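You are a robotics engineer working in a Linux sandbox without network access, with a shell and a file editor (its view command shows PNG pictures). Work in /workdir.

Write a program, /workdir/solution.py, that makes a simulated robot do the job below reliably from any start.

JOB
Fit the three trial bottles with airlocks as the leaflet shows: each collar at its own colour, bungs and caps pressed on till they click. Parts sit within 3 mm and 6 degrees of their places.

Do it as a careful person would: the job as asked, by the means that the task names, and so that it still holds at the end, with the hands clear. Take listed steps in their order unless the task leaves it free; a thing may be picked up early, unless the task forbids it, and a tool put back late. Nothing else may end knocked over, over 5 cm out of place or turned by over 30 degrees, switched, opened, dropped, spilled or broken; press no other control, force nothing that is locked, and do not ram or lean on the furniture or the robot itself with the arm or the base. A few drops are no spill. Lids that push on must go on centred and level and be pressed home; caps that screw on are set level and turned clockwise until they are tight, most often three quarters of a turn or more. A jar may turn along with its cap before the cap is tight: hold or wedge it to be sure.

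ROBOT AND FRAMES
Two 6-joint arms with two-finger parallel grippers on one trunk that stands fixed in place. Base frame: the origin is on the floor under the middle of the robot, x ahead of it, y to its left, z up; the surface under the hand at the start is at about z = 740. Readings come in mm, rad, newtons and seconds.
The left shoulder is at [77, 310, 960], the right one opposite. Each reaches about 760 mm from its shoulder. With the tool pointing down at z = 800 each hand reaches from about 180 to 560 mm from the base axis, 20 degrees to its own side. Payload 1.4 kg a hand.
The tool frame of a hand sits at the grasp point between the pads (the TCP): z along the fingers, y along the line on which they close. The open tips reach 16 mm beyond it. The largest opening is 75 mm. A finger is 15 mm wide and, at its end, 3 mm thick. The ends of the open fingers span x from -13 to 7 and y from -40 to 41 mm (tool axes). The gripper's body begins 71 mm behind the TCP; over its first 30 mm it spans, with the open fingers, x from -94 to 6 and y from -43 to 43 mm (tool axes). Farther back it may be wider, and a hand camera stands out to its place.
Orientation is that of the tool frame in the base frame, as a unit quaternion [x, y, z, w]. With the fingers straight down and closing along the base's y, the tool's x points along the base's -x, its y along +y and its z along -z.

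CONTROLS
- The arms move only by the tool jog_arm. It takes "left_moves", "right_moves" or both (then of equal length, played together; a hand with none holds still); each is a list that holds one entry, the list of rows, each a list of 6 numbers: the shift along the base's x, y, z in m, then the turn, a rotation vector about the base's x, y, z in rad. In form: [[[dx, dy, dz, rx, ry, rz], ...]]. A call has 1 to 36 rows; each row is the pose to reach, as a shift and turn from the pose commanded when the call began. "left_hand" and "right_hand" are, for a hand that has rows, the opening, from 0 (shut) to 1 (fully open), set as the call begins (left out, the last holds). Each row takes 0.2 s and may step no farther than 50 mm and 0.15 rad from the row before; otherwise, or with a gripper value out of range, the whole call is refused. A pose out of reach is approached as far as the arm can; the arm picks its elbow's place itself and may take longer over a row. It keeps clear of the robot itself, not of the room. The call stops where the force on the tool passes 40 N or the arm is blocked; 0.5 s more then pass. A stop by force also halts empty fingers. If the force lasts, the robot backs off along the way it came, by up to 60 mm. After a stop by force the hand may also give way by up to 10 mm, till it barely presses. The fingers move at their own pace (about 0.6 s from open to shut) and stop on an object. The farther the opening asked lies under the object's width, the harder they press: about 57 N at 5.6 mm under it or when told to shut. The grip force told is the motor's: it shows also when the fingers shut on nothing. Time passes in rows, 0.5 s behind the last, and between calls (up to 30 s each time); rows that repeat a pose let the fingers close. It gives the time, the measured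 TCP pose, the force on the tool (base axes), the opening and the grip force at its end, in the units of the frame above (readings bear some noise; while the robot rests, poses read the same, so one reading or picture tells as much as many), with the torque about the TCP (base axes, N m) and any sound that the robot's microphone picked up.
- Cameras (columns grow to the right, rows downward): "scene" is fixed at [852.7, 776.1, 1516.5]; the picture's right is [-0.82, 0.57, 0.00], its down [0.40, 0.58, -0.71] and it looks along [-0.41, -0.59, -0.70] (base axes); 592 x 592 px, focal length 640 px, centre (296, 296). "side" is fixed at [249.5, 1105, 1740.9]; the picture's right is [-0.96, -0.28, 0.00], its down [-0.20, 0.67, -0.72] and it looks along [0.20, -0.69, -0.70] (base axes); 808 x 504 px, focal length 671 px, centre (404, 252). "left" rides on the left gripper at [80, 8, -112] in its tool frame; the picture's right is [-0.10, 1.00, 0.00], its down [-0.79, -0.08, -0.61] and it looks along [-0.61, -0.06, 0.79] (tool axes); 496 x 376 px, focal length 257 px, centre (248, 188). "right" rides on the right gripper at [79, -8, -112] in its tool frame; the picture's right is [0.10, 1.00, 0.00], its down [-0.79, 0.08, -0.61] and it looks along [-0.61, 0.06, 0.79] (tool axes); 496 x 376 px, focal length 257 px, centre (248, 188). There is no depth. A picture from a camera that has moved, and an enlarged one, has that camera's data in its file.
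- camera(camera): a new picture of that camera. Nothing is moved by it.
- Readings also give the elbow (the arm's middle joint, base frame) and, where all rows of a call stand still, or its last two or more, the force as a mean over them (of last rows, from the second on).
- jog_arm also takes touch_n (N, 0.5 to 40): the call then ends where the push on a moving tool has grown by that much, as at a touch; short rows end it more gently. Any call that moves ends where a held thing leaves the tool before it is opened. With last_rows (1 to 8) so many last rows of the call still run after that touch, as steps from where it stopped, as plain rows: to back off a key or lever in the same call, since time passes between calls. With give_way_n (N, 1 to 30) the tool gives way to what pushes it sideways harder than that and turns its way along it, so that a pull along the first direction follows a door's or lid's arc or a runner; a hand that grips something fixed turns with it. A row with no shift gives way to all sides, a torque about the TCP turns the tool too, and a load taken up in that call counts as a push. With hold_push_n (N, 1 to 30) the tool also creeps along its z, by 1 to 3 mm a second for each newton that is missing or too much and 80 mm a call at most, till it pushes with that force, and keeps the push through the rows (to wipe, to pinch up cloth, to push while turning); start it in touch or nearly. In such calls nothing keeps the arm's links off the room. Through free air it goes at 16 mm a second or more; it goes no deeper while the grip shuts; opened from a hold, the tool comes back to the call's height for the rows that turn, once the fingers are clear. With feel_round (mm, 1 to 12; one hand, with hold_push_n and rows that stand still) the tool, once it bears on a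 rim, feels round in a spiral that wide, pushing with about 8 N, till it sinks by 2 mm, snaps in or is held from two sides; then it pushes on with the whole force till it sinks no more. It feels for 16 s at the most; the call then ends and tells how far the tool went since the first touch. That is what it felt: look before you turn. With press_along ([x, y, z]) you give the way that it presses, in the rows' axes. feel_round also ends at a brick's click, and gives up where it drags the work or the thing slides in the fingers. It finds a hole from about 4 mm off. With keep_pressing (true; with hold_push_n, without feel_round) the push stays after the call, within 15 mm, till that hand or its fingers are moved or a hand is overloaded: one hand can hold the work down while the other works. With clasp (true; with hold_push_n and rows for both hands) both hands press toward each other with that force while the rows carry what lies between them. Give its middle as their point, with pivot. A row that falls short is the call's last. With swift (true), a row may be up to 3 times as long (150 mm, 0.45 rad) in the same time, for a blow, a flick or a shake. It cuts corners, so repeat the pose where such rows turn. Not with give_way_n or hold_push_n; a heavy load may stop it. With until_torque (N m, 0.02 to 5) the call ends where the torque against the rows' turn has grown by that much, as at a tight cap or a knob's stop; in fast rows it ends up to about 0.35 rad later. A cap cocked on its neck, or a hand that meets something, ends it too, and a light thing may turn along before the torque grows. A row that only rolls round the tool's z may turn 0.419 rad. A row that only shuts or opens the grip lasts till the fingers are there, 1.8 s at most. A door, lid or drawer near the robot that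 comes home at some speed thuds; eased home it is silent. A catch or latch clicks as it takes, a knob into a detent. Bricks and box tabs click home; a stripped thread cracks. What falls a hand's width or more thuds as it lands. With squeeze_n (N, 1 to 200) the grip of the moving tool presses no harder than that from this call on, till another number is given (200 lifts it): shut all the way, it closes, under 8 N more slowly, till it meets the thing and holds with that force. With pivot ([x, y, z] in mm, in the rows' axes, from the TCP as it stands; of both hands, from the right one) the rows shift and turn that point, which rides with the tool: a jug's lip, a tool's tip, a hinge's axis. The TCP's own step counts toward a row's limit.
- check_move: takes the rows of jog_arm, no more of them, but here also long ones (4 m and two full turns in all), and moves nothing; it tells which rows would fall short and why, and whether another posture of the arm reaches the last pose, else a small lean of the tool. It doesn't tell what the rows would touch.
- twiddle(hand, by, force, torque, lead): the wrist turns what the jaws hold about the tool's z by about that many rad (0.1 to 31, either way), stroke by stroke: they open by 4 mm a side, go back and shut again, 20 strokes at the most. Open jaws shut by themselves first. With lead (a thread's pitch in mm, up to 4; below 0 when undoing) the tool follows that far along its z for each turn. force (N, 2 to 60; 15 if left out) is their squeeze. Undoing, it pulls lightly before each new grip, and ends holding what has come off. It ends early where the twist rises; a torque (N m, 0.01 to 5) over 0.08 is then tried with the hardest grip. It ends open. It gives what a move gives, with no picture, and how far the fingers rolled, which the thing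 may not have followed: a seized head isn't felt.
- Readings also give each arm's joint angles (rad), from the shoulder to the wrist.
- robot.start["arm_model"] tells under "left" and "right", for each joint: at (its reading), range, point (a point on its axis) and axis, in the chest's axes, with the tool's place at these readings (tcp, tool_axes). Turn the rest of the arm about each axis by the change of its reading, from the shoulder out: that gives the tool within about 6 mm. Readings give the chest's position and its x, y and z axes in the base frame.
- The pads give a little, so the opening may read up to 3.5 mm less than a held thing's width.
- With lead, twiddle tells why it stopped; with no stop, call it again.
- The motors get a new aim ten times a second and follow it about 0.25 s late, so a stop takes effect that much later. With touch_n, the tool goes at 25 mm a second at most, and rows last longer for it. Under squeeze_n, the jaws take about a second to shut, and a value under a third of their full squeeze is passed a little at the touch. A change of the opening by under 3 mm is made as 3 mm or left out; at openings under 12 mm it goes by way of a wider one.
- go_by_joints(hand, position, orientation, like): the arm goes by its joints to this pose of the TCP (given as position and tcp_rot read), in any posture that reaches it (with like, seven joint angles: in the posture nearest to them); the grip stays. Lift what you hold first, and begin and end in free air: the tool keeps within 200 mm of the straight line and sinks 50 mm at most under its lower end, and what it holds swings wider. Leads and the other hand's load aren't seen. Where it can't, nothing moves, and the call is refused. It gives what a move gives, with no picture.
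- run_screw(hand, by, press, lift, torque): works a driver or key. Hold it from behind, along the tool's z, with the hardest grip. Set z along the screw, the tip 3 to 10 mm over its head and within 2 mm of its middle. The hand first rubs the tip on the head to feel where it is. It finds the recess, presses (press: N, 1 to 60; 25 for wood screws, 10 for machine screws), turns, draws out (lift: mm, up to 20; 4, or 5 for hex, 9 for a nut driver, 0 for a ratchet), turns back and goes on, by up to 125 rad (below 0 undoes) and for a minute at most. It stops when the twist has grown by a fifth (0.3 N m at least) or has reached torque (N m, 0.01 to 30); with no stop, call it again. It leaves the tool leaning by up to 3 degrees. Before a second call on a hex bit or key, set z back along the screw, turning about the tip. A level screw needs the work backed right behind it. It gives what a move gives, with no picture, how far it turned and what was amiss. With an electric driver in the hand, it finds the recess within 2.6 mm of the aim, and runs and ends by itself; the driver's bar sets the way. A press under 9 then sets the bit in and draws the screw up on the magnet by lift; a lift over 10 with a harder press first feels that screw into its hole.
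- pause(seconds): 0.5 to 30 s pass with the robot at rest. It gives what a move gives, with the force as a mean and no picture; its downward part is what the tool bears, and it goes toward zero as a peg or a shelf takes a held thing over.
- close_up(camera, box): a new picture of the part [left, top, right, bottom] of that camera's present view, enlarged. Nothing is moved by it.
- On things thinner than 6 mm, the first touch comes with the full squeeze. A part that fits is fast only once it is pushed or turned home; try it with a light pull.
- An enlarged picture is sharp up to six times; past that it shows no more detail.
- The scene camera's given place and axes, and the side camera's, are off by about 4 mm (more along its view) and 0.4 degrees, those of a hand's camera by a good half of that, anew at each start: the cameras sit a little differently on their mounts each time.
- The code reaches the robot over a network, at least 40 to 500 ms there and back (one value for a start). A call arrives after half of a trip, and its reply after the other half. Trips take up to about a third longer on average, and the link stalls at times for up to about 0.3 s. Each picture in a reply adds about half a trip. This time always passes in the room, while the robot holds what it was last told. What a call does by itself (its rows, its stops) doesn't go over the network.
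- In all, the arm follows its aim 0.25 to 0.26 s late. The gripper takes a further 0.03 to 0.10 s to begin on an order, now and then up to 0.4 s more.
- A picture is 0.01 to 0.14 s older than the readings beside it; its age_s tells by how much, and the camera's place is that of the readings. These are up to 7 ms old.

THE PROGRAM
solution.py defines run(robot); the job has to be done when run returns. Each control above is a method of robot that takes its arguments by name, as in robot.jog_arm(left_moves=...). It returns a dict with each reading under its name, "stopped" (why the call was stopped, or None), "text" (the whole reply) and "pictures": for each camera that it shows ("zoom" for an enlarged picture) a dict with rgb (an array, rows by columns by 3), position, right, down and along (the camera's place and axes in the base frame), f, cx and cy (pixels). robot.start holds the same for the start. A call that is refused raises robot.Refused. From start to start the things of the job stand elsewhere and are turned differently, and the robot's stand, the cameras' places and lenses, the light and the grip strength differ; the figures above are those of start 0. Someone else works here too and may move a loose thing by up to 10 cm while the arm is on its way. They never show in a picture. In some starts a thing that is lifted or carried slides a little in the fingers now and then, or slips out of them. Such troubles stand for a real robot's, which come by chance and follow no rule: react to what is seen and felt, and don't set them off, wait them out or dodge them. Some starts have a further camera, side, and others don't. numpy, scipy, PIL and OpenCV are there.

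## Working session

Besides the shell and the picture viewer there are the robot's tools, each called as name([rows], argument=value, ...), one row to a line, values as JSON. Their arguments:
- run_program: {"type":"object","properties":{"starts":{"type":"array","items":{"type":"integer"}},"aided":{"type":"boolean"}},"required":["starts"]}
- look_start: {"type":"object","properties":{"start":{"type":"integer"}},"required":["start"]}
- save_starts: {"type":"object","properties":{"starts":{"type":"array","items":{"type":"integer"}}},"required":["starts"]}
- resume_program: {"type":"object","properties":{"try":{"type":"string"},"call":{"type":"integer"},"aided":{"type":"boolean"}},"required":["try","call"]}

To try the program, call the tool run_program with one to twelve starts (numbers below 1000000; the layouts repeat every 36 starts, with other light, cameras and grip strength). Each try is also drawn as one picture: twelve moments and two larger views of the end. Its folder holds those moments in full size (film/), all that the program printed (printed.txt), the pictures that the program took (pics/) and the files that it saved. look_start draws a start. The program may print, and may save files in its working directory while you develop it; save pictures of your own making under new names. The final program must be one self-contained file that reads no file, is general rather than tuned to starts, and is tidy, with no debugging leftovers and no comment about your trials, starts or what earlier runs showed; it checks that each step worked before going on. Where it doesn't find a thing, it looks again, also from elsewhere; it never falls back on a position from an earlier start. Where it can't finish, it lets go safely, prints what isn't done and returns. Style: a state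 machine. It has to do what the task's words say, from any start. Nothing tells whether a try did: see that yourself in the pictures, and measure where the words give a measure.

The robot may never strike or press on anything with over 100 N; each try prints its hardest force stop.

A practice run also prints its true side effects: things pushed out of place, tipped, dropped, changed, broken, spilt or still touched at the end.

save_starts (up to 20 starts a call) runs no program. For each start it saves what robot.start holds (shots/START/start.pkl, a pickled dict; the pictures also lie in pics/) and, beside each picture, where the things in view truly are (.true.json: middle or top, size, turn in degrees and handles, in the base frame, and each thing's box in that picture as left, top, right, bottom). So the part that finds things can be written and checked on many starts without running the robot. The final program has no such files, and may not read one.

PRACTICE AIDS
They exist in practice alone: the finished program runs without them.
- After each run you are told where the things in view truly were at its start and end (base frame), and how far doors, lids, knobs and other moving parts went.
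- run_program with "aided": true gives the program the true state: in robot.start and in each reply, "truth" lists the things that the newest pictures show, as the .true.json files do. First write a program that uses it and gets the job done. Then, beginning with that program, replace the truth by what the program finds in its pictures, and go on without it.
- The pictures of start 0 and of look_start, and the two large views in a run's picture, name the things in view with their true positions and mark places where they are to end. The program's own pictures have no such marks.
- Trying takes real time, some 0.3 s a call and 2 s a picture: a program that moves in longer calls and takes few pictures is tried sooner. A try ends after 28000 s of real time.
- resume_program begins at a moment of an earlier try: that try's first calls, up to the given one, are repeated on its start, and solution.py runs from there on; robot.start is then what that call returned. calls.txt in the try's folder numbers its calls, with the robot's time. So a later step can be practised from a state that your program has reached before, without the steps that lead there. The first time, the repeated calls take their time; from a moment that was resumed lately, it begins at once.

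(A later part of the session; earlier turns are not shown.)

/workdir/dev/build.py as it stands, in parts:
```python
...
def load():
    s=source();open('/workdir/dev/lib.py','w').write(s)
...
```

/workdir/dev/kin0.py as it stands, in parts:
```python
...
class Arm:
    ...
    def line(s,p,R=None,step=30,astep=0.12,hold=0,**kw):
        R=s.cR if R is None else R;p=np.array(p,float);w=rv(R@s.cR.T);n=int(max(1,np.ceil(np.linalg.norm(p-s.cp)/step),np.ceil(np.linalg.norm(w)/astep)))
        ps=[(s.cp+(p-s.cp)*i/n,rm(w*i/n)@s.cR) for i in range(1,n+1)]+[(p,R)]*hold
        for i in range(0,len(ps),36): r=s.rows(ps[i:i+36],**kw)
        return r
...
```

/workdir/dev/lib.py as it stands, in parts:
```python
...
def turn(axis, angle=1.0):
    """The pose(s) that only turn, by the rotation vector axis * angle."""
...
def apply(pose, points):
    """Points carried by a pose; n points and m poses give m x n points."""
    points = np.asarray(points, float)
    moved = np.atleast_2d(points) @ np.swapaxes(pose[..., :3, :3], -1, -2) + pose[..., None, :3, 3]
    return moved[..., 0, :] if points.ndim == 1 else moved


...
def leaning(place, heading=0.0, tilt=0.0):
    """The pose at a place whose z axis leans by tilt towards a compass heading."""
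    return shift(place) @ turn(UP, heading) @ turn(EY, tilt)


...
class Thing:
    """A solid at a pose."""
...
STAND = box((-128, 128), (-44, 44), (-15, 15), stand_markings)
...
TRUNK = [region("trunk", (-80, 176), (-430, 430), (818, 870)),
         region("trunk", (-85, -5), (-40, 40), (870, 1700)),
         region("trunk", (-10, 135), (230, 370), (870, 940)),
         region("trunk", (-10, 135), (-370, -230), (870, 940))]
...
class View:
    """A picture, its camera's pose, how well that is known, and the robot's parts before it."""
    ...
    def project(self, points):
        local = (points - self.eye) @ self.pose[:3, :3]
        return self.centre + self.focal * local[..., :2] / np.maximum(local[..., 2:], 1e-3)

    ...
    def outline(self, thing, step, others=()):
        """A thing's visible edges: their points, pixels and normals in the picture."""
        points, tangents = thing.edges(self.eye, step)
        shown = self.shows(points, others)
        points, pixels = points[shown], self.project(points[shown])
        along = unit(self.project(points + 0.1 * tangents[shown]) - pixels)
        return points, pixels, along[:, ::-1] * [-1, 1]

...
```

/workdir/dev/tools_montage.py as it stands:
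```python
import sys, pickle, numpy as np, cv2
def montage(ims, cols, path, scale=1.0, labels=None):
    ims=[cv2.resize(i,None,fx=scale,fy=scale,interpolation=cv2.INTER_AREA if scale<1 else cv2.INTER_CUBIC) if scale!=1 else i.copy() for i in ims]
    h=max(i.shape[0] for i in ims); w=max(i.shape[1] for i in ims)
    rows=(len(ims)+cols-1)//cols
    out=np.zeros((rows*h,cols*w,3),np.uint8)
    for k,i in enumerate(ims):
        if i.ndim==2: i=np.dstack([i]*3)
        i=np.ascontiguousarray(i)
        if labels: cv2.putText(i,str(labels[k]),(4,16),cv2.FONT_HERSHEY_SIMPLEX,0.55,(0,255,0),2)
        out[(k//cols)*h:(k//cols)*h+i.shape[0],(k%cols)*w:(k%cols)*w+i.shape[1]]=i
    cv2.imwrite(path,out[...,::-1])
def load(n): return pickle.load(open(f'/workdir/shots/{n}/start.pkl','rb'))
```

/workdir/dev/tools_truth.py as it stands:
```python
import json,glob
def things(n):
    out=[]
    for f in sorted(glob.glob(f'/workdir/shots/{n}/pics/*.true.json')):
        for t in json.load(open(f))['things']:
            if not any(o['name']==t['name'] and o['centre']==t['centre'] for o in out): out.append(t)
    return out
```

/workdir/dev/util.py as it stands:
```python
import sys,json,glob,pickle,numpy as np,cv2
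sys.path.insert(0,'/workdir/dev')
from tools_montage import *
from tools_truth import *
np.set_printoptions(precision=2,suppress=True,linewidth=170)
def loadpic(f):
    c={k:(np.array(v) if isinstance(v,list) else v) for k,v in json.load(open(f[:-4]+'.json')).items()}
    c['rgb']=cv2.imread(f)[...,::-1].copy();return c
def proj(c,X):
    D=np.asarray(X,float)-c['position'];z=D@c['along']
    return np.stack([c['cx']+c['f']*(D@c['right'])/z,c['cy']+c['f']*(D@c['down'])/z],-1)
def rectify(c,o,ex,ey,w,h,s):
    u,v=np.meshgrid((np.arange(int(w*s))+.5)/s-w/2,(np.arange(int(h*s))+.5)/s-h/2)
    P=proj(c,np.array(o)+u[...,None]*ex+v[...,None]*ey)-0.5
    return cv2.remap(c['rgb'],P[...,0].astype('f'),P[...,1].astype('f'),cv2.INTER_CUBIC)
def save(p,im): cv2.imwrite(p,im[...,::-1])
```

run_program(starts=[33,21,7,0,12,27])

```text
start 33: the program ran to its end; ended at 150 s after 74 calls; force stops 0; side effects: none; picture: runs/016_start33/film.png
truly, at the start (base frame, mm): trial bottle stand middle [290.0, 218.0, 755.0], turned 165.0 degrees; amber bottle middle [380.0, 594.0, 800.0], turned 0.0 degrees; red collar middle [320.0, 502.0, 755.0], turned -62.0 degrees; airlock body middle [500.0, -179.0, 771.0], turned -131.0 degrees; airlock bell middle [435.0, -182.0, 753.0], turned 16.0 degrees; amber bottle middle [534.0, 478.0, 765.0], turned 101.0 degrees; yellow collar middle [326.0, 432.0, 755.0], turned 87.0 degrees; airlock body middle [520.0, -60.0, 771.0], turned -101.0 degrees; airlock bell middle [203.0, -17.0, 753.0], turned 142.0 degrees; amber bottle middle [527.0, 426.0, 785.0], turned 171.0 degrees; green collar middle [302.0, 609.0, 755.0], turned -54.0 degrees; airlock body middle [396.0, -8.0, 781.0], turned 176.0 degrees; airlock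 bell middle [492.0, 23.0, 763.0], turned 146.0 degrees; bung middle [182.0, 534.0, 754.0], turned 102.0 degrees; airlock cap middle [329.0, -41.0, 755.0], turned -107.0 degrees; bung middle [227.0, 456.0, 762.0], turned -96.0 degrees
truly, at the end (base frame, mm): trial bottle stand middle [290.0, 218.0, 755.0], turned 165.0 degrees; amber bottle middle [380.0, 594.0, 800.0], turned 0.0 degrees; red collar middle [320.0, 502.0, 755.0], turned -62.0 degrees; airlock body middle [500.0, -179.0, 771.0], turned -131.0 degrees; airlock bell middle [435.0, -182.0, 753.0], turned 16.0 degrees; amber bottle middle [534.0, 478.0, 765.0], turned 101.0 degrees; yellow collar middle [326.0, 432.0, 755.0], turned 87.0 degrees; airlock body middle [520.0, -60.0, 771.0], turned -101.0 degrees; airlock bell middle [203.0, -17.0, 753.0], turned 142.0 degrees; amber bottle middle [527.0, 426.0, 785.0], turned 171.0 degrees; green collar middle [302.0, 609.0, 755.0], turned -54.0 degrees; airlock body middle [396.0, -8.0, 781.0], turned 176.0 degrees; airlock bell middle [492.0, 23.0, 763.0], turned 146.0 degrees; bung middle [182.0, 534.0, 754.0], turned 102.0 degrees; airlock cap middle [329.0, -41.0, 755.0], turned -107.0 degrees; bung middle [227.0, 456.0, 762.0], turned -96.0 degrees

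start 21: the program ran to its end; ended at 150 s after 76 calls; force stops 0; side effects: none; picture: runs/016_start21/film.png
truly, at the start (base frame, mm): trial bottle stand middle [519.0, 103.0, 755.0], turned 27.0 degrees; amber bottle middle [646.0, 487.0, 790.0], turned 109.0 degrees; red collar middle [490.0, 381.0, 755.0], turned 135.0 degrees; airlock body middle [707.0, -268.0, 755.0], turned 85.0 degrees; airlock bell middle [432.0, -198.0, 763.0], turned -23.0 degrees; amber bottle middle [560.0, 376.0, 800.0], turned -96.0 degrees; yellow collar middle [455.0, 273.0, 755.0], turned 18.0 degrees; airlock body middle [535.0, -239.0, 781.0], turned 164.0 degrees; airlock bell middle [540.0, -190.0, 763.0], turned -75.0 degrees; amber bottle middle [667.0, 376.0, 790.0], turned 78.0 degrees; green collar middle [483.0, 464.0, 755.0], turned -96.0 degrees; airlock body middle [626.0, -102.0, 781.0], turned 121.0 degrees; airlock bell middle [661.0, -201.0, 753.0], turned 92.0 degrees; bung middle [378.0, 534.0, 754.0], turned 95.0 degrees; airlock cap middle [379.0, -82.0, 754.0], turned 47.0 degrees; bung middle [415.0, 401.0, 762.0], turned 139.0 degrees
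truly, at the end (base frame, mm): trial bottle stand middle [519.0, 103.0, 755.0], turned 27.0 degrees; amber bottle middle [646.0, 487.0, 790.0], turned 109.0 degrees; red collar middle [490.0, 381.0, 755.0], turned 135.0 degrees; airlock body middle [707.0, -268.0, 755.0], turned 85.0 degrees; airlock bell middle [432.0, -198.0, 763.0], turned -23.0 degrees; amber bottle middle [560.0, 376.0, 800.0], turned -96.0 degrees; yellow collar middle [455.0, 273.0, 755.0], turned 18.0 degrees; airlock body middle [535.0, -239.0, 781.0], turned 164.0 degrees; airlock bell middle [540.0, -190.0, 763.0], turned -75.0 degrees; amber bottle middle [667.0, 376.0, 790.0], turned 78.0 degrees; green collar middle [483.0, 464.0, 755.0], turned -96.0 degrees; airlock body middle [626.0, -102.0, 781.0], turned 121.0 degrees; airlock bell middle [661.0, -201.0, 753.0], turned 92.0 degrees; bung middle [378.0, 534.0, 754.0], turned 95.0 degrees; airlock cap middle [379.0, -82.0, 754.0], turned 47.0 degrees; bung middle [415.0, 401.0, 762.0], turned 139.0 degrees

start 7: the program ran to its end; ended at 168 s after 77 calls; force stops 0; side effects: none; picture: runs/016_start7/film.png
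truly, at the start (base frame, mm): trial bottle stand middle [473.0, 154.0, 755.0], turned -78.0 degrees; amber bottle middle [613.0, 531.0, 800.0], turned -95.0 degrees; red collar middle [532.0, 464.0, 755.0], turned -4.0 degrees; airlock body middle [515.0, -179.0, 781.0], turned -145.0 degrees; airlock bell middle [449.0, -17.0, 763.0], turned 164.0 degrees; amber bottle middle [648.0, 450.0, 800.0], turned 104.0 degrees; yellow collar middle [514.0, 377.0, 755.0], turned -95.0 degrees; airlock body middle [667.0, -225.0, 771.0], turned 88.0 degrees; airlock bell middle [445.0, -129.0, 763.0], turned 156.0 degrees; amber bottle middle [623.0, 341.0, 800.0], turned -140.0 degrees; green collar middle [541.0, 551.0, 755.0], turned -126.0 degrees; airlock body middle [677.0, -178.0, 771.0], turned 177.0 degrees; airlock bell middle [654.0, -31.0, 753.0], turned -172.0 degrees; bung middle [429.0, 536.0, 763.0], turned 90.0 degrees; airlock cap middle [359.0, -55.0, 745.0], turned -34.0 degrees; bung middle [442.0, 464.0, 763.0], turned -95.0 degrees
truly, at the end (base frame, mm): trial bottle stand middle [473.0, 154.0, 755.0], turned -78.0 degrees; amber bottle middle [613.0, 531.0, 800.0], turned -95.0 degrees; red collar middle [532.0, 464.0, 755.0], turned -4.0 degrees; airlock body middle [515.0, -179.0, 781.0], turned -145.0 degrees; airlock bell middle [449.0, -17.0, 763.0], turned 164.0 degrees; amber bottle middle [648.0, 450.0, 800.0], turned 104.0 degrees; yellow collar middle [514.0, 377.0, 755.0], turned -95.0 degrees; airlock body middle [667.0, -225.0, 771.0], turned 88.0 degrees; airlock bell middle [445.0, -129.0, 763.0], turned 156.0 degrees; amber bottle middle [623.0, 341.0, 800.0], turned -140.0 degrees; green collar middle [541.0, 551.0, 755.0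], turned -126.0 degrees; airlock body middle [677.0, -178.0, 771.0], turned 177.0 degrees; airlock bell middle [654.0, -31.0, 753.0], turned -172.0 degrees; bung middle [429.0, 536.0, 763.0], turned 90.0 degrees; airlock cap middle [359.0, -55.0, 745.0], turned -34.0 degrees; bung middle [442.0, 464.0, 763.0], turned -95.0 degrees

start 0: the program ran to its end; ended at 158 s after 77 calls; force stops 0; side effects: none; picture: runs/016_start0/film.png
truly, at the start (base frame, mm): trial bottle stand middle [524.0, 170.0, 755.0], turned -30.0 degrees; amber bottle middle [606.0, 539.0, 800.0], turned -34.0 degrees; red collar middle [528.0, 461.0, 755.0], turned -32.0 degrees; airlock body middle [661.0, -193.0, 771.0], turned 138.0 degrees; airlock bell middle [534.0, -158.0, 763.0], turned 35.0 degrees; amber bottle middle [622.0, 439.0, 800.0], turned -164.0 degrees; yellow collar middle [530.0, 361.0, 755.0], turned -175.0 degrees; airlock body middle [629.0, -77.0, 771.0], turned 98.0 degrees; airlock bell middle [496.0, -207.0, 763.0], turned -63.0 degrees; amber bottle middle [632.0, 346.0, 800.0], turned -5.0 degrees; green collar middle [498.0, 537.0, 755.0], turned -88.0 degrees; airlock body middle [437.0, -117.0, 781.0], turned -131.0 degrees; airlock bell middle [652.0, 8.0, 753.0], turned 117.0 degrees; bung middle [347.0, 552.0, 756.0], turned 90.0 degrees; airlock cap middle [432.0, -26.0, 755.0], turned -120.0 degrees; bung middle [361.0, 394.0, 754.0], turned -95.0 degrees
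truly, at the end (base frame, mm): trial bottle stand middle [524.0, 170.0, 755.0], turned -30.0 degrees; amber bottle middle [606.0, 539.0, 800.0], turned -34.0 degrees; red collar middle [528.0, 461.0, 755.0], turned -32.0 degrees; airlock body middle [661.0, -193.0, 771.0], turned 138.0 degrees; airlock bell middle [534.0, -158.0, 763.0], turned 35.0 degrees; amber bottle middle [622.0, 439.0, 800.0], turned -164.0 degrees; yellow collar middle [530.0, 361.0, 755.0], turned -175.0 degrees; airlock body middle [629.0, -77.0, 771.0], turned 98.0 degrees; airlock bell middle [496.0, -207.0, 763.0], turned -63.0 degrees; amber bottle middle [632.0, 346.0, 800.0], turned -5.0 degrees; green collar middle [498.0, 537.0, 755.0], turned -88.0 degrees; airlock body middle [437.0, -117.0, 781.0], turned -131.0 degrees; airlock bell middle [652.0, 8.0, 753.0], turned 117.0 degrees; bung middle [347.0, 552.0, 756.0], turned 90.0 degrees; airlock cap middle [432.0, -26.0, 755.0], turned -120.0 degrees; bung middle [361.0, 394.0, 754.0], turned -95.0 degrees

start 12: the program ran to its end; ended at 167 s after 76 calls; force stops 0; side effects: none; picture: runs/016_start12/film.png
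truly, at the start (base frame, mm): trial bottle stand middle [526.0, 257.0, 755.0], turned -136.0 degrees; amber bottle middle [620.0, 639.0, 800.0], turned -110.0 degrees; red collar middle [532.0, 563.0, 755.0], turned -174.0 degrees; airlock body middle [385.0, 69.0, 781.0], turned -137.0 degrees; airlock bell middle [555.0, 116.0, 750.0], turned 13.0 degrees; amber bottle middle [607.0, 544.0, 800.0], turned -90.0 degrees; yellow collar middle [509.0, 464.0, 755.0], turned 54.0 degrees; airlock body middle [708.0, -15.0, 756.0], turned 87.0 degrees; airlock bell middle [477.0, 106.0, 753.0], turned 179.0 degrees; amber bottle middle [591.0, 449.0, 800.0], turned -87.0 degrees; green collar middle [522.0, 624.0, 755.0], turned -90.0 degrees; airlock body middle [541.0, -34.0, 781.0], turned 7.0 degrees; airlock bell middle [359.0, -104.0, 753.0], turned -24.0 degrees; bung middle [387.0, 662.0, 752.0], turned 63.0 degrees; airlock cap middle [462.0, -12.0, 755.0], turned -167.0 degrees; bung middle [379.0, 528.0, 752.0], turned -152.0 degrees
truly, at the end (base frame, mm): trial bottle stand middle [526.0, 257.0, 755.0], turned -136.0 degrees; amber bottle middle [620.0, 639.0, 800.0], turned -110.0 degrees; red collar middle [532.0, 563.0, 755.0], turned -174.0 degrees; airlock body middle [385.0, 69.0, 781.0], turned -137.0 degrees; airlock bell middle [555.0, 116.0, 750.0], turned 13.0 degrees; amber bottle middle [607.0, 544.0, 800.0], turned -90.0 degrees; yellow collar middle [509.0, 464.0, 755.0], turned 54.0 degrees; airlock body middle [708.0, -15.0, 756.0], turned 87.0 degrees; airlock bell middle [477.0, 106.0, 753.0], turned 179.0 degrees; amber bottle middle [591.0, 449.0, 800.0], turned -87.0 degrees; green collar middle [522.0, 624.0, 755.0], turned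 -90.0 degrees; airlock body middle [541.0, -34.0, 781.0], turned 7.0 degrees; airlock bell middle [359.0, -104.0, 753.0], turned -24.0 degrees; bung middle [387.0, 662.0, 752.0], turned 63.0 degrees; airlock cap middle [462.0, -12.0, 755.0], turned -167.0 degrees; bung middle [379.0, 528.0, 752.0], turned -152.0 degrees

start 27: the program ran to its end; ended at 176 s after 75 calls; force stops 0; side effects: none; picture: runs/016_start27/film.png
truly, at the start (base frame, mm): trial bottle stand middle [502.0, 170.0, 755.0], turned -174.0 degrees; amber bottle middle [616.0, 596.0, 800.0], turned -12.0 degrees; red collar middle [522.0, 489.0, 755.0], turned -95.0 degrees; airlock body middle [436.0, -113.0, 765.0], turned 175.0 degrees; airlock bell middle [530.0, 59.0, 763.0], turned -34.0 degrees; amber bottle middle [620.0, 457.0, 800.0], turned -59.0 degrees; yellow collar middle [488.0, 366.0, 753.0], turned 178.0 degrees; airlock body middle [667.0, -17.0, 771.0], turned -86.0 degrees; airlock bell middle [324.0, -139.0, 750.0], turned 130.0 degrees; amber bottle middle [694.0, 373.0, 765.0], turned -102.0 degrees; green collar middle [542.0, 607.0, 755.0], turned 110.0 degrees; airlock body middle [622.0, -173.0, 771.0], turned 130.0 degrees; airlock bell middle [641.0, -96.0, 750.0], turned -95.0 degrees; bung middle [339.0, 546.0, 752.0], turned 177.0 degrees; airlock cap middle [443.0, 54.0, 755.0], turned 133.0 degrees; bung middle [449.0, 446.0, 762.0], turned -143.0 degrees
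truly, at the end (base frame, mm): trial bottle stand middle [502.0, 170.0, 755.0], turned -174.0 degrees; amber bottle middle [616.0, 596.0, 800.0], turned -12.0 degrees; red collar middle [522.0, 489.0, 755.0], turned -95.0 degrees; airlock body middle [436.0, -113.0, 765.0], turned 175.0 degrees; airlock bell middle [530.0, 59.0, 763.0], turned -34.0 degrees; amber bottle middle [620.0, 457.0, 800.0], turned -59.0 degrees; yellow collar middle [488.0, 366.0, 753.0], turned 178.0 degrees; airlock body middle [667.0, -17.0, 771.0], turned -86.0 degrees; airlock bell middle [324.0, -139.0, 750.0], turned 130.0 degrees; amber bottle middle [694.0, 373.0, 765.0], turned -102.0 degrees; green collar middle [542.0, 607.0, 755.0], turned 110.0 degrees; airlock body middle [622.0, -173.0, 771.0], turned 130.0 degrees; airlock bell middle [641.0, -96.0, 750.0], turned -95.0 degrees; bung middle [339.0, 546.0, 752.0], turned 177.0 degrees; airlock cap middle [443.0, 54.0, 755.0], turned 133.0 degrees; bung middle [449.0, 446.0, 762.0], turned -143.0 degrees
```

```bash
cd /workdir; cat runs/016_start33/out.txt | sed 's/  */ /g' | cut -c1-150; grep -h "HITCH\|none\|sweep" runs/016*/out.txt | cut -c1-250
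```

```text
scene 0.72 1996 [ -6.08 9.17 -10.03 -0.58 -0.19 -0.66]
[296.49 199.72 755. ]
left [ 35. 18. 111. 76. 31. -48.] 0.68 1832 [-10.58 33.23 -14.35 3.39 -2.92 -2.1 ]
left [-85. 8. 122. 71. -32. 35.] 0.89 1723 [-10.02 -8.75 -3.72 -1.73 0.35 -0.26]
left [ 1. -42. 139. 65. 23. 93.] 0.88 1665 [ 3.33 1.3 0.49 0.08 -0.1 -0.08]
left [ -27. -42. 120. 81. -5. -106.] 0.90 1723 [ 1.2 3.28 -3.22 0.41 -0.29 0.04]
left [-33. 13. 92. 83. -1. 50.] 0.92 1743 [-3.1 0.05 1.63 -0.57 0.53 -0.11]
left [-72. -16. 130. 69. -37. -96.] 0.77 1140 [ 2.25 -1.74 -0.9 -0.37 -0.26 -0.03]
left [-15. 16. 89. 83. 1. -53.] 0.87 1673 [-0.7 -0.73 -0.06 -0.79 0.36 0.08]
errors [ 0.81 0.12 0.7 0.94 0.87 -0.35 1.4 -0.91 -0.23 0.46 -1.1 -0.36 0.04 -1.36 -0.15 0.38 -0.03]
sweep 12 79.3 65.23352551460266 14.583605007
right [ 3. 19. 116. 55. -63. 54.] 0.72 1848 [-11.02 20.85 2.74 0.61 0.27 0.31]
right [ 85. -5. 95. 62. 21. -105.] 0.73 1836 [10.21 -9.42 0.97 -1.5 -0.59 0.71]
right [ 84. -54. 155. 25. 19. 81.] 0.73 774 [ 4.42 1.25 -2.6 0.26 0.21 0.49]
right [ 29. -46. 155. 25. -37. -98.] 0.75 1789 [-1.55 -0.06 -2.29 -0.35 -0.35 0.06]
right [ 42. 58. 32. 82. -40. -42.] 0.72 1996 [-4.17 -0.46 -0.58 0.69 0.22 0.16]
right [77. 18. 78. 62. 18. 78.] 0.87 1319 [ 2.75 2.45 -3.46 0.89 -0.8 -0.48]
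right [ 64. 1. 131. 0. -3. -2.] 0.75 1797 [ 0.29 -0.9 1.84 -0.12 -0.07 0.07]
errors [ 0.42 0.72 0.68 -0.76 -0.21 0.8 0.21 -1.44 0.43 -1.39 -1.29 0.33 0.59 0.6 0.56 0.72 -0.01]
sweep 12 148.2 125.54275369644165 25.776273506
sweep 12 82.2 68.80129528045654 14.556459086
sweep 12 156.6 126.69263339042664 24.567194183
sweep 12 88.2 70.44604516029358 14.129501603
sweep 12 164.3 130.91404628753662 25.366769769
sweep 12 83.6 71.26427102088928 14.622710527
sweep 12 149.2 127.02878499031067 25.481534234
sweep 12 91.0 75.80393552780151 14.739550377
sweep 12 171.9 139.77446055412292 25.665863543
sweep 12 79.3 65.23352551460266 14.583605007
sweep 12 148.2 125.54275369644165 25.776273506
sweep 12 88.0 72.63527989387512 14.633034535
sweep 12 166.5 138.85633516311646 26.015777453
```

```bash
cd /workdir/dev; cat > data.py <<'E'
from util import *
from lib import *
import os
def draw(v,th,others=(),s=2,im=None,col=(0,255,0),step=1.0):
    if im is None: im=cv2.resize(v.rgb,None,fx=s,fy=s,interpolation=cv2.INTER_CUBIC)
    for u in v.outline(th,step,others)[1]: cv2.circle(im,(int(u[0]*s),int(u[1]*s)),1,col,-1)
    return im
def crop(im,u,r,out=300): return cv2.resize(cv2.getRectSubPix(im,(int(2*r),int(2*r)),(float(u[0]),float(u[1]))),(out,out),interpolation=cv2.INTER_AREA)
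DIRS={int(d.split('start')[1].split('/')[0])%36:d for d in sorted(glob.glob('/workdir/runs/*/data.pkl')) if int(d.split('/')[3][:3])>=16}
def loadrun(n):
    keep,S,arms,se=pickle.load(open(DIRS[n],'rb'));V=[]
    for c,pic,pose,scr in keep:
        v=View(pic,pose);v.screens=scr+TRUNK;v.cam=c;v.doubt=2.5;v.full=pic['f']<258 or (c=='scene' and abs(pic['cx']-296)<1 and abs(pic['cy']-296)<1);V.append(v)
    return V,Thing('stand',STAND,S),arms
def plan(V,z,x0,x1,y0,y1,s):
    g=np.stack(np.meshgrid(np.arange(x1,x0,-1/s),np.arange(y1,y0,-1/s),indexing='ij'),-1);g=np.dstack([g,np.full(g.shape[:2],z)]);out=np.zeros(g.shape,'uint8')
    for v in sorted(V,key=lambda v:not v.full):
        u=v.project(g);m=((u>1)&(u<v.size-1)).all(-1);out[m]=cv2.remap(v.rgb,(u-.5).astype('f'),None,cv2.INTER_LINEAR)[m]
    for x in range(int(x0//100*100+100),int(x1),100): r=int((x1-x)*s);cv2.line(out,(0,r),(10,r),(255,0,0));cv2.putText(out,str(x),(12,r+4),0,.4,(255,0,0))
    for y in range(int(y0//100*100+100),int(y1),100): c=int((y1-y)*s);cv2.line(out,(c,0),(c,10),(255,0,0));cv2.putText(out,str(y),(c-12,22),0,.4,(255,0,0))
    return out
E
python3 -c "
from data import *
V,S,_=loadrun(21)
montage([v.rgb for v in V if v.cam!='scene'],4,'/workdir/tmp/a.png',0.75)
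"
```

```text
(no output)
```

View /workdir/tmp/a.png

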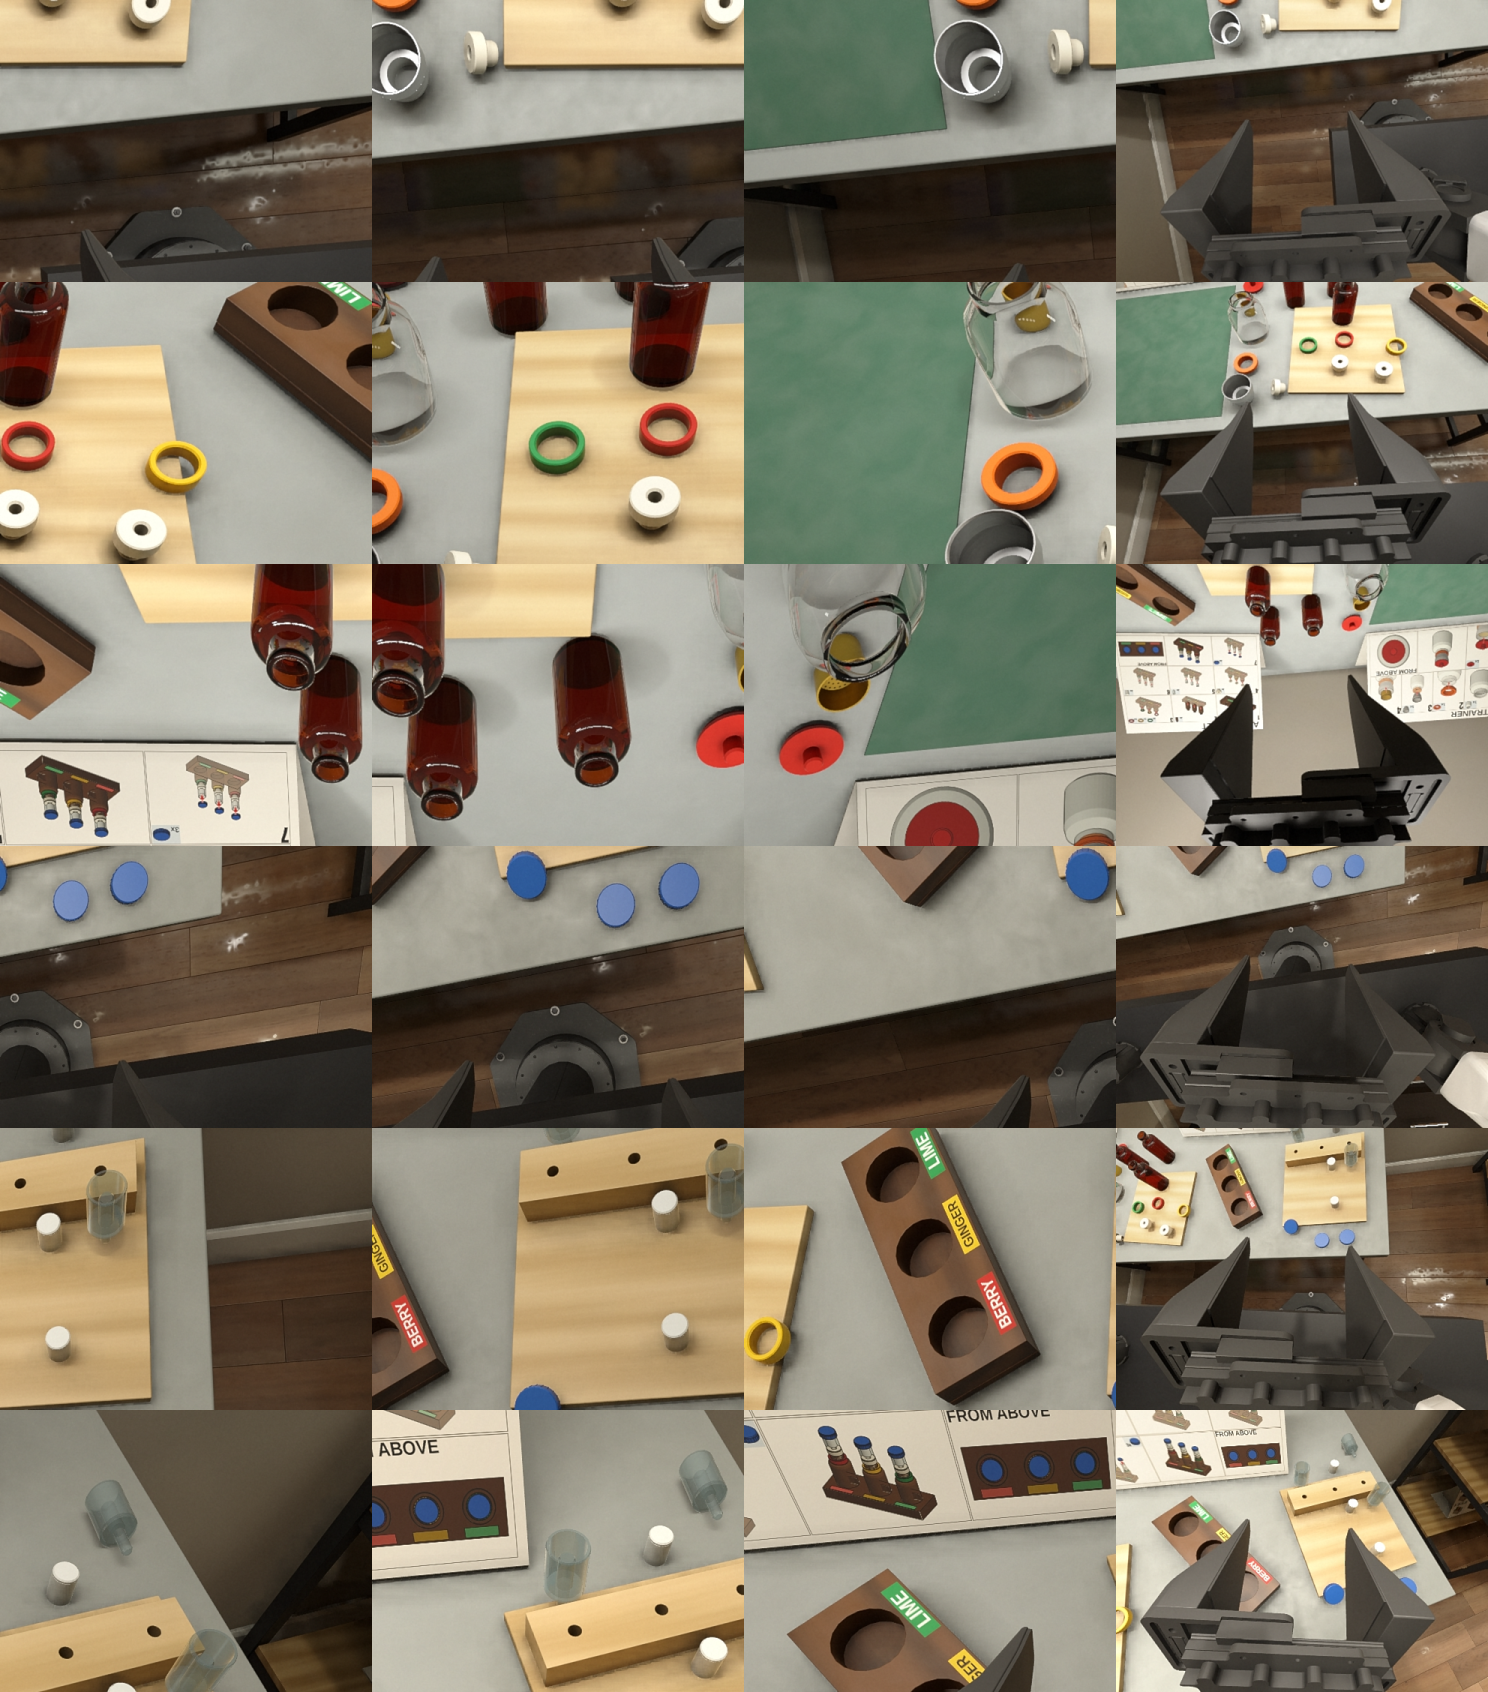

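```bash
cd /workdir/dev; python3 -c "
from data import *
ims=[]
for n in DIRS:
    V,S,_=loadrun(n);ims.append(plan([v for v in V if v.cam=='scene'],745,130,1000,-400,900,.6))
montage(ims,2,'/workdir/tmp/a.png',1,list(DIRS))
"
```

```text
(no output)
```

View /workdir/tmp/a.png

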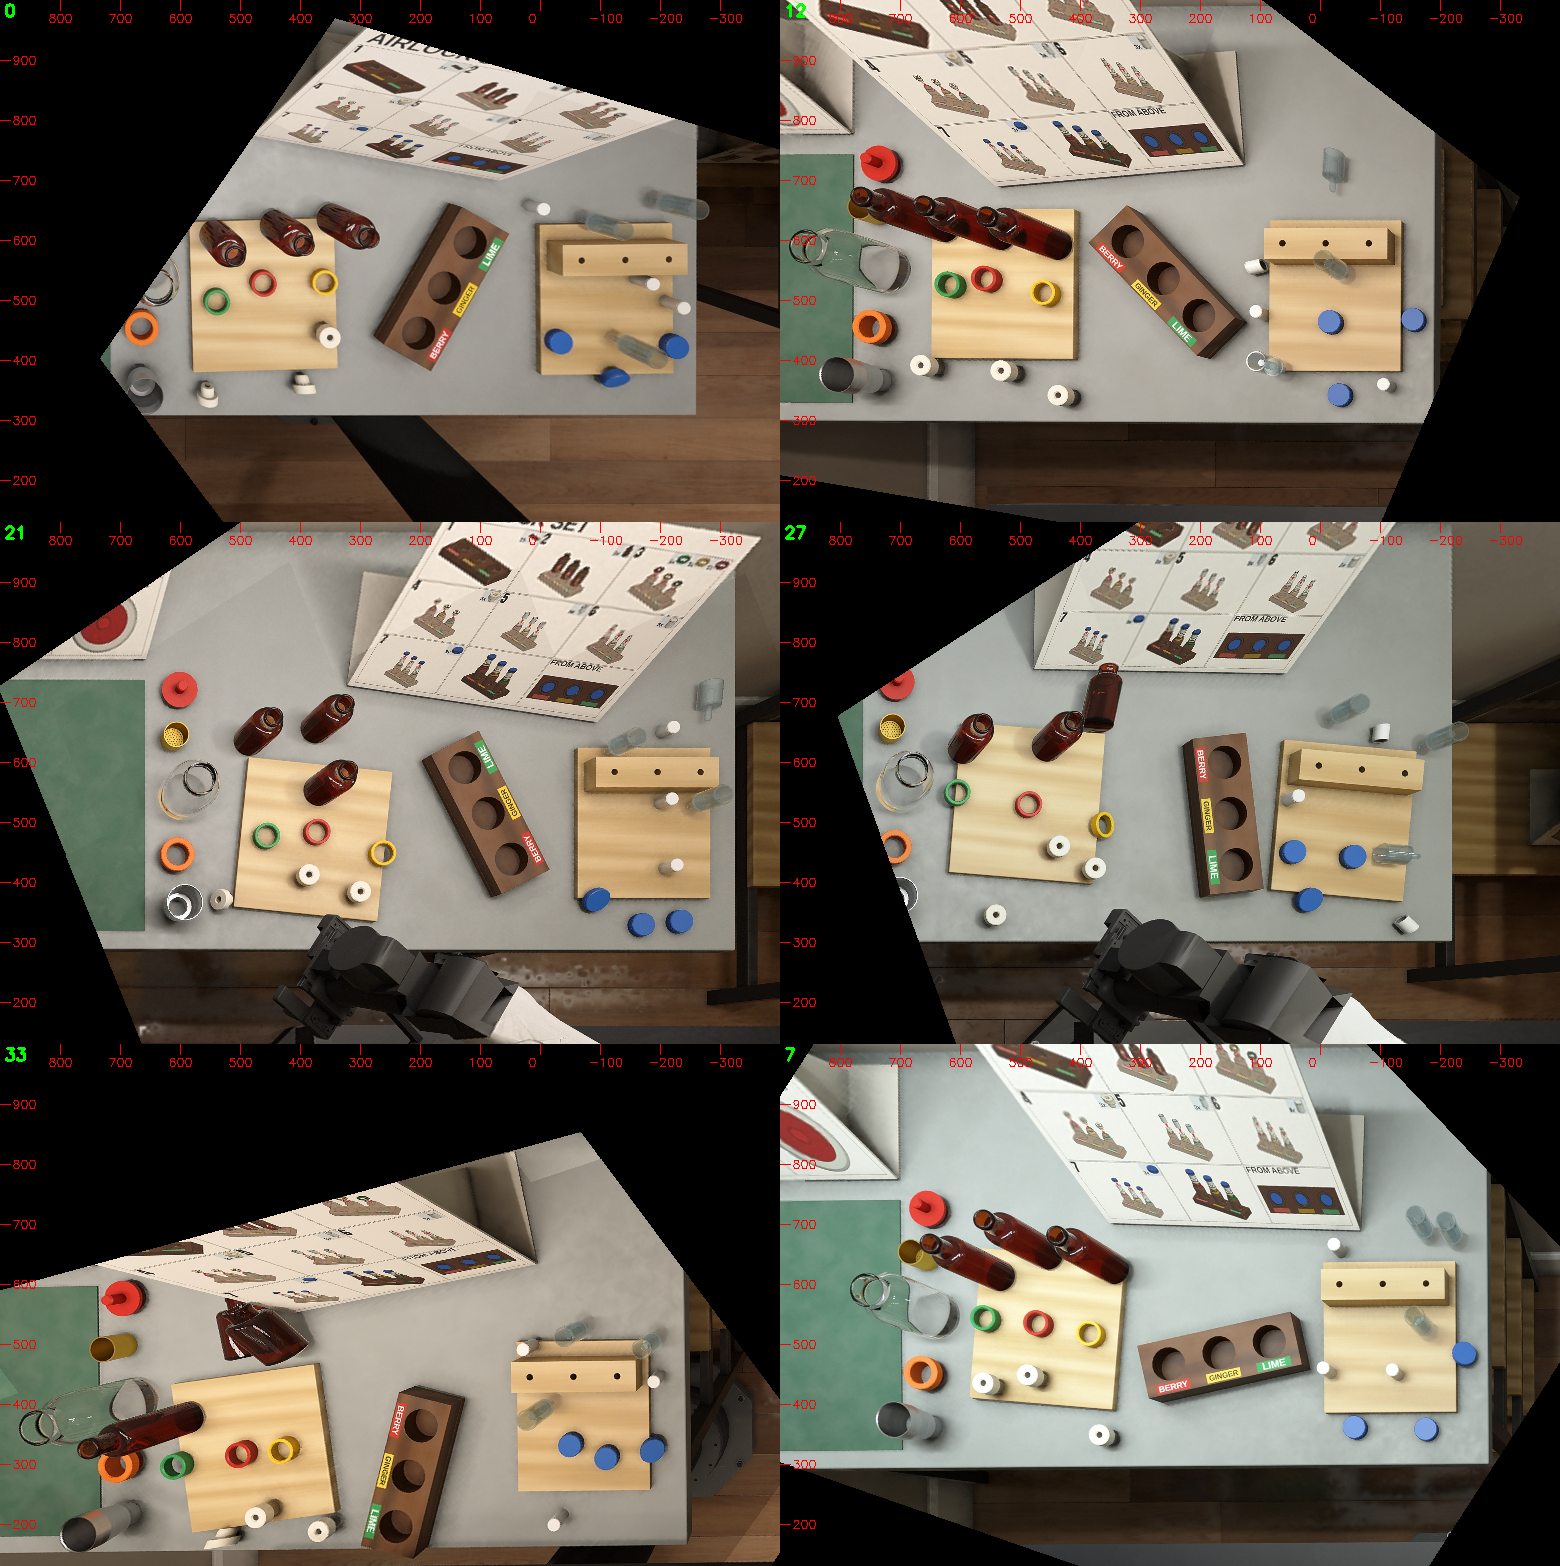

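```bash
cd /workdir/dev; cat > leaf.py <<'E'
from data import *
from scipy.optimize import minimize
V,S,_=loadrun(21)
def face(v,x,y,yaw,sl,s=.7,z=742):
    T=leaning([x,y,z],yaw)@turn(EY,-sl)   # local x up the face
    g=np.stack(np.meshgrid(np.arange(440,-20,-1/s),np.arange(230,-230,-1/s),indexing='ij'),-1);g=np.dstack([g,0*g[...,0]])
    u=v.project(apply(T,g.reshape(-1,3))).reshape(g.shape[:2]+(2,));return cv2.remap(v.rgb,(u-.5).astype('f'),None,cv2.INTER_LINEAR)
F=[v for v in V if v.full];print([v.cam for v in F])
vs=[F[2],F[5],F[6]]
def cost(p):
    I=[face(v,p[0],111.5,p[1]*DEG,p[2]*DEG,.4).astype('f').mean(2) for v in vs];m=[cv2.erode(np.uint8(i>0),np.ones((9,9))) for i in I]
    H=[np.clip(cv2.GaussianBlur(i,(0,0),1)-cv2.GaussianBlur(i,(0,0),4),-25,25) for i in I]
    return -sum((H[a]*H[b]*m[a]*m[b]).sum() for a,b in((0,2),(1,2),(0,1)))/1e4
best=min(((cost([699,8.5,s]),s) for s in range(40,80,2)));print(best)
r=minimize(cost,[699,8.5,best[1]],method='Nelder-Mead',options=dict(initial_simplex=np.array([699,8.5,best[1]])+np.vstack([np.zeros(3),np.diag([4,1,2])])));print(r.x,r.fun)
ims=[]
for v in (F[2],F[6]):
    im=face(v,r.x[0],111.5,r.x[1]*DEG,r.x[2]*DEG,1.5)
    for a in range(0,440,50): cv2.putText(im,'-%d'%a,(0,int((440-a)*1.5)+4),0,.4,(255,0,0))
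    for a in range(-200,230,50): cv2.putText(im,'|%d'%a,(int((230-a)*1.5)-2,685),0,.4,(255,0,0))
    ims.append(im)
montage(ims,2,'/workdir/tmp/a.png')
E
timeout 200 python3 leaf.py
```

```text
['left', 'left', 'left', 'right', 'right', 'right', 'scene']
(np.float32(-238.0607), 52)
[698.49  -6.74  59.51] -656.3746948242188
```

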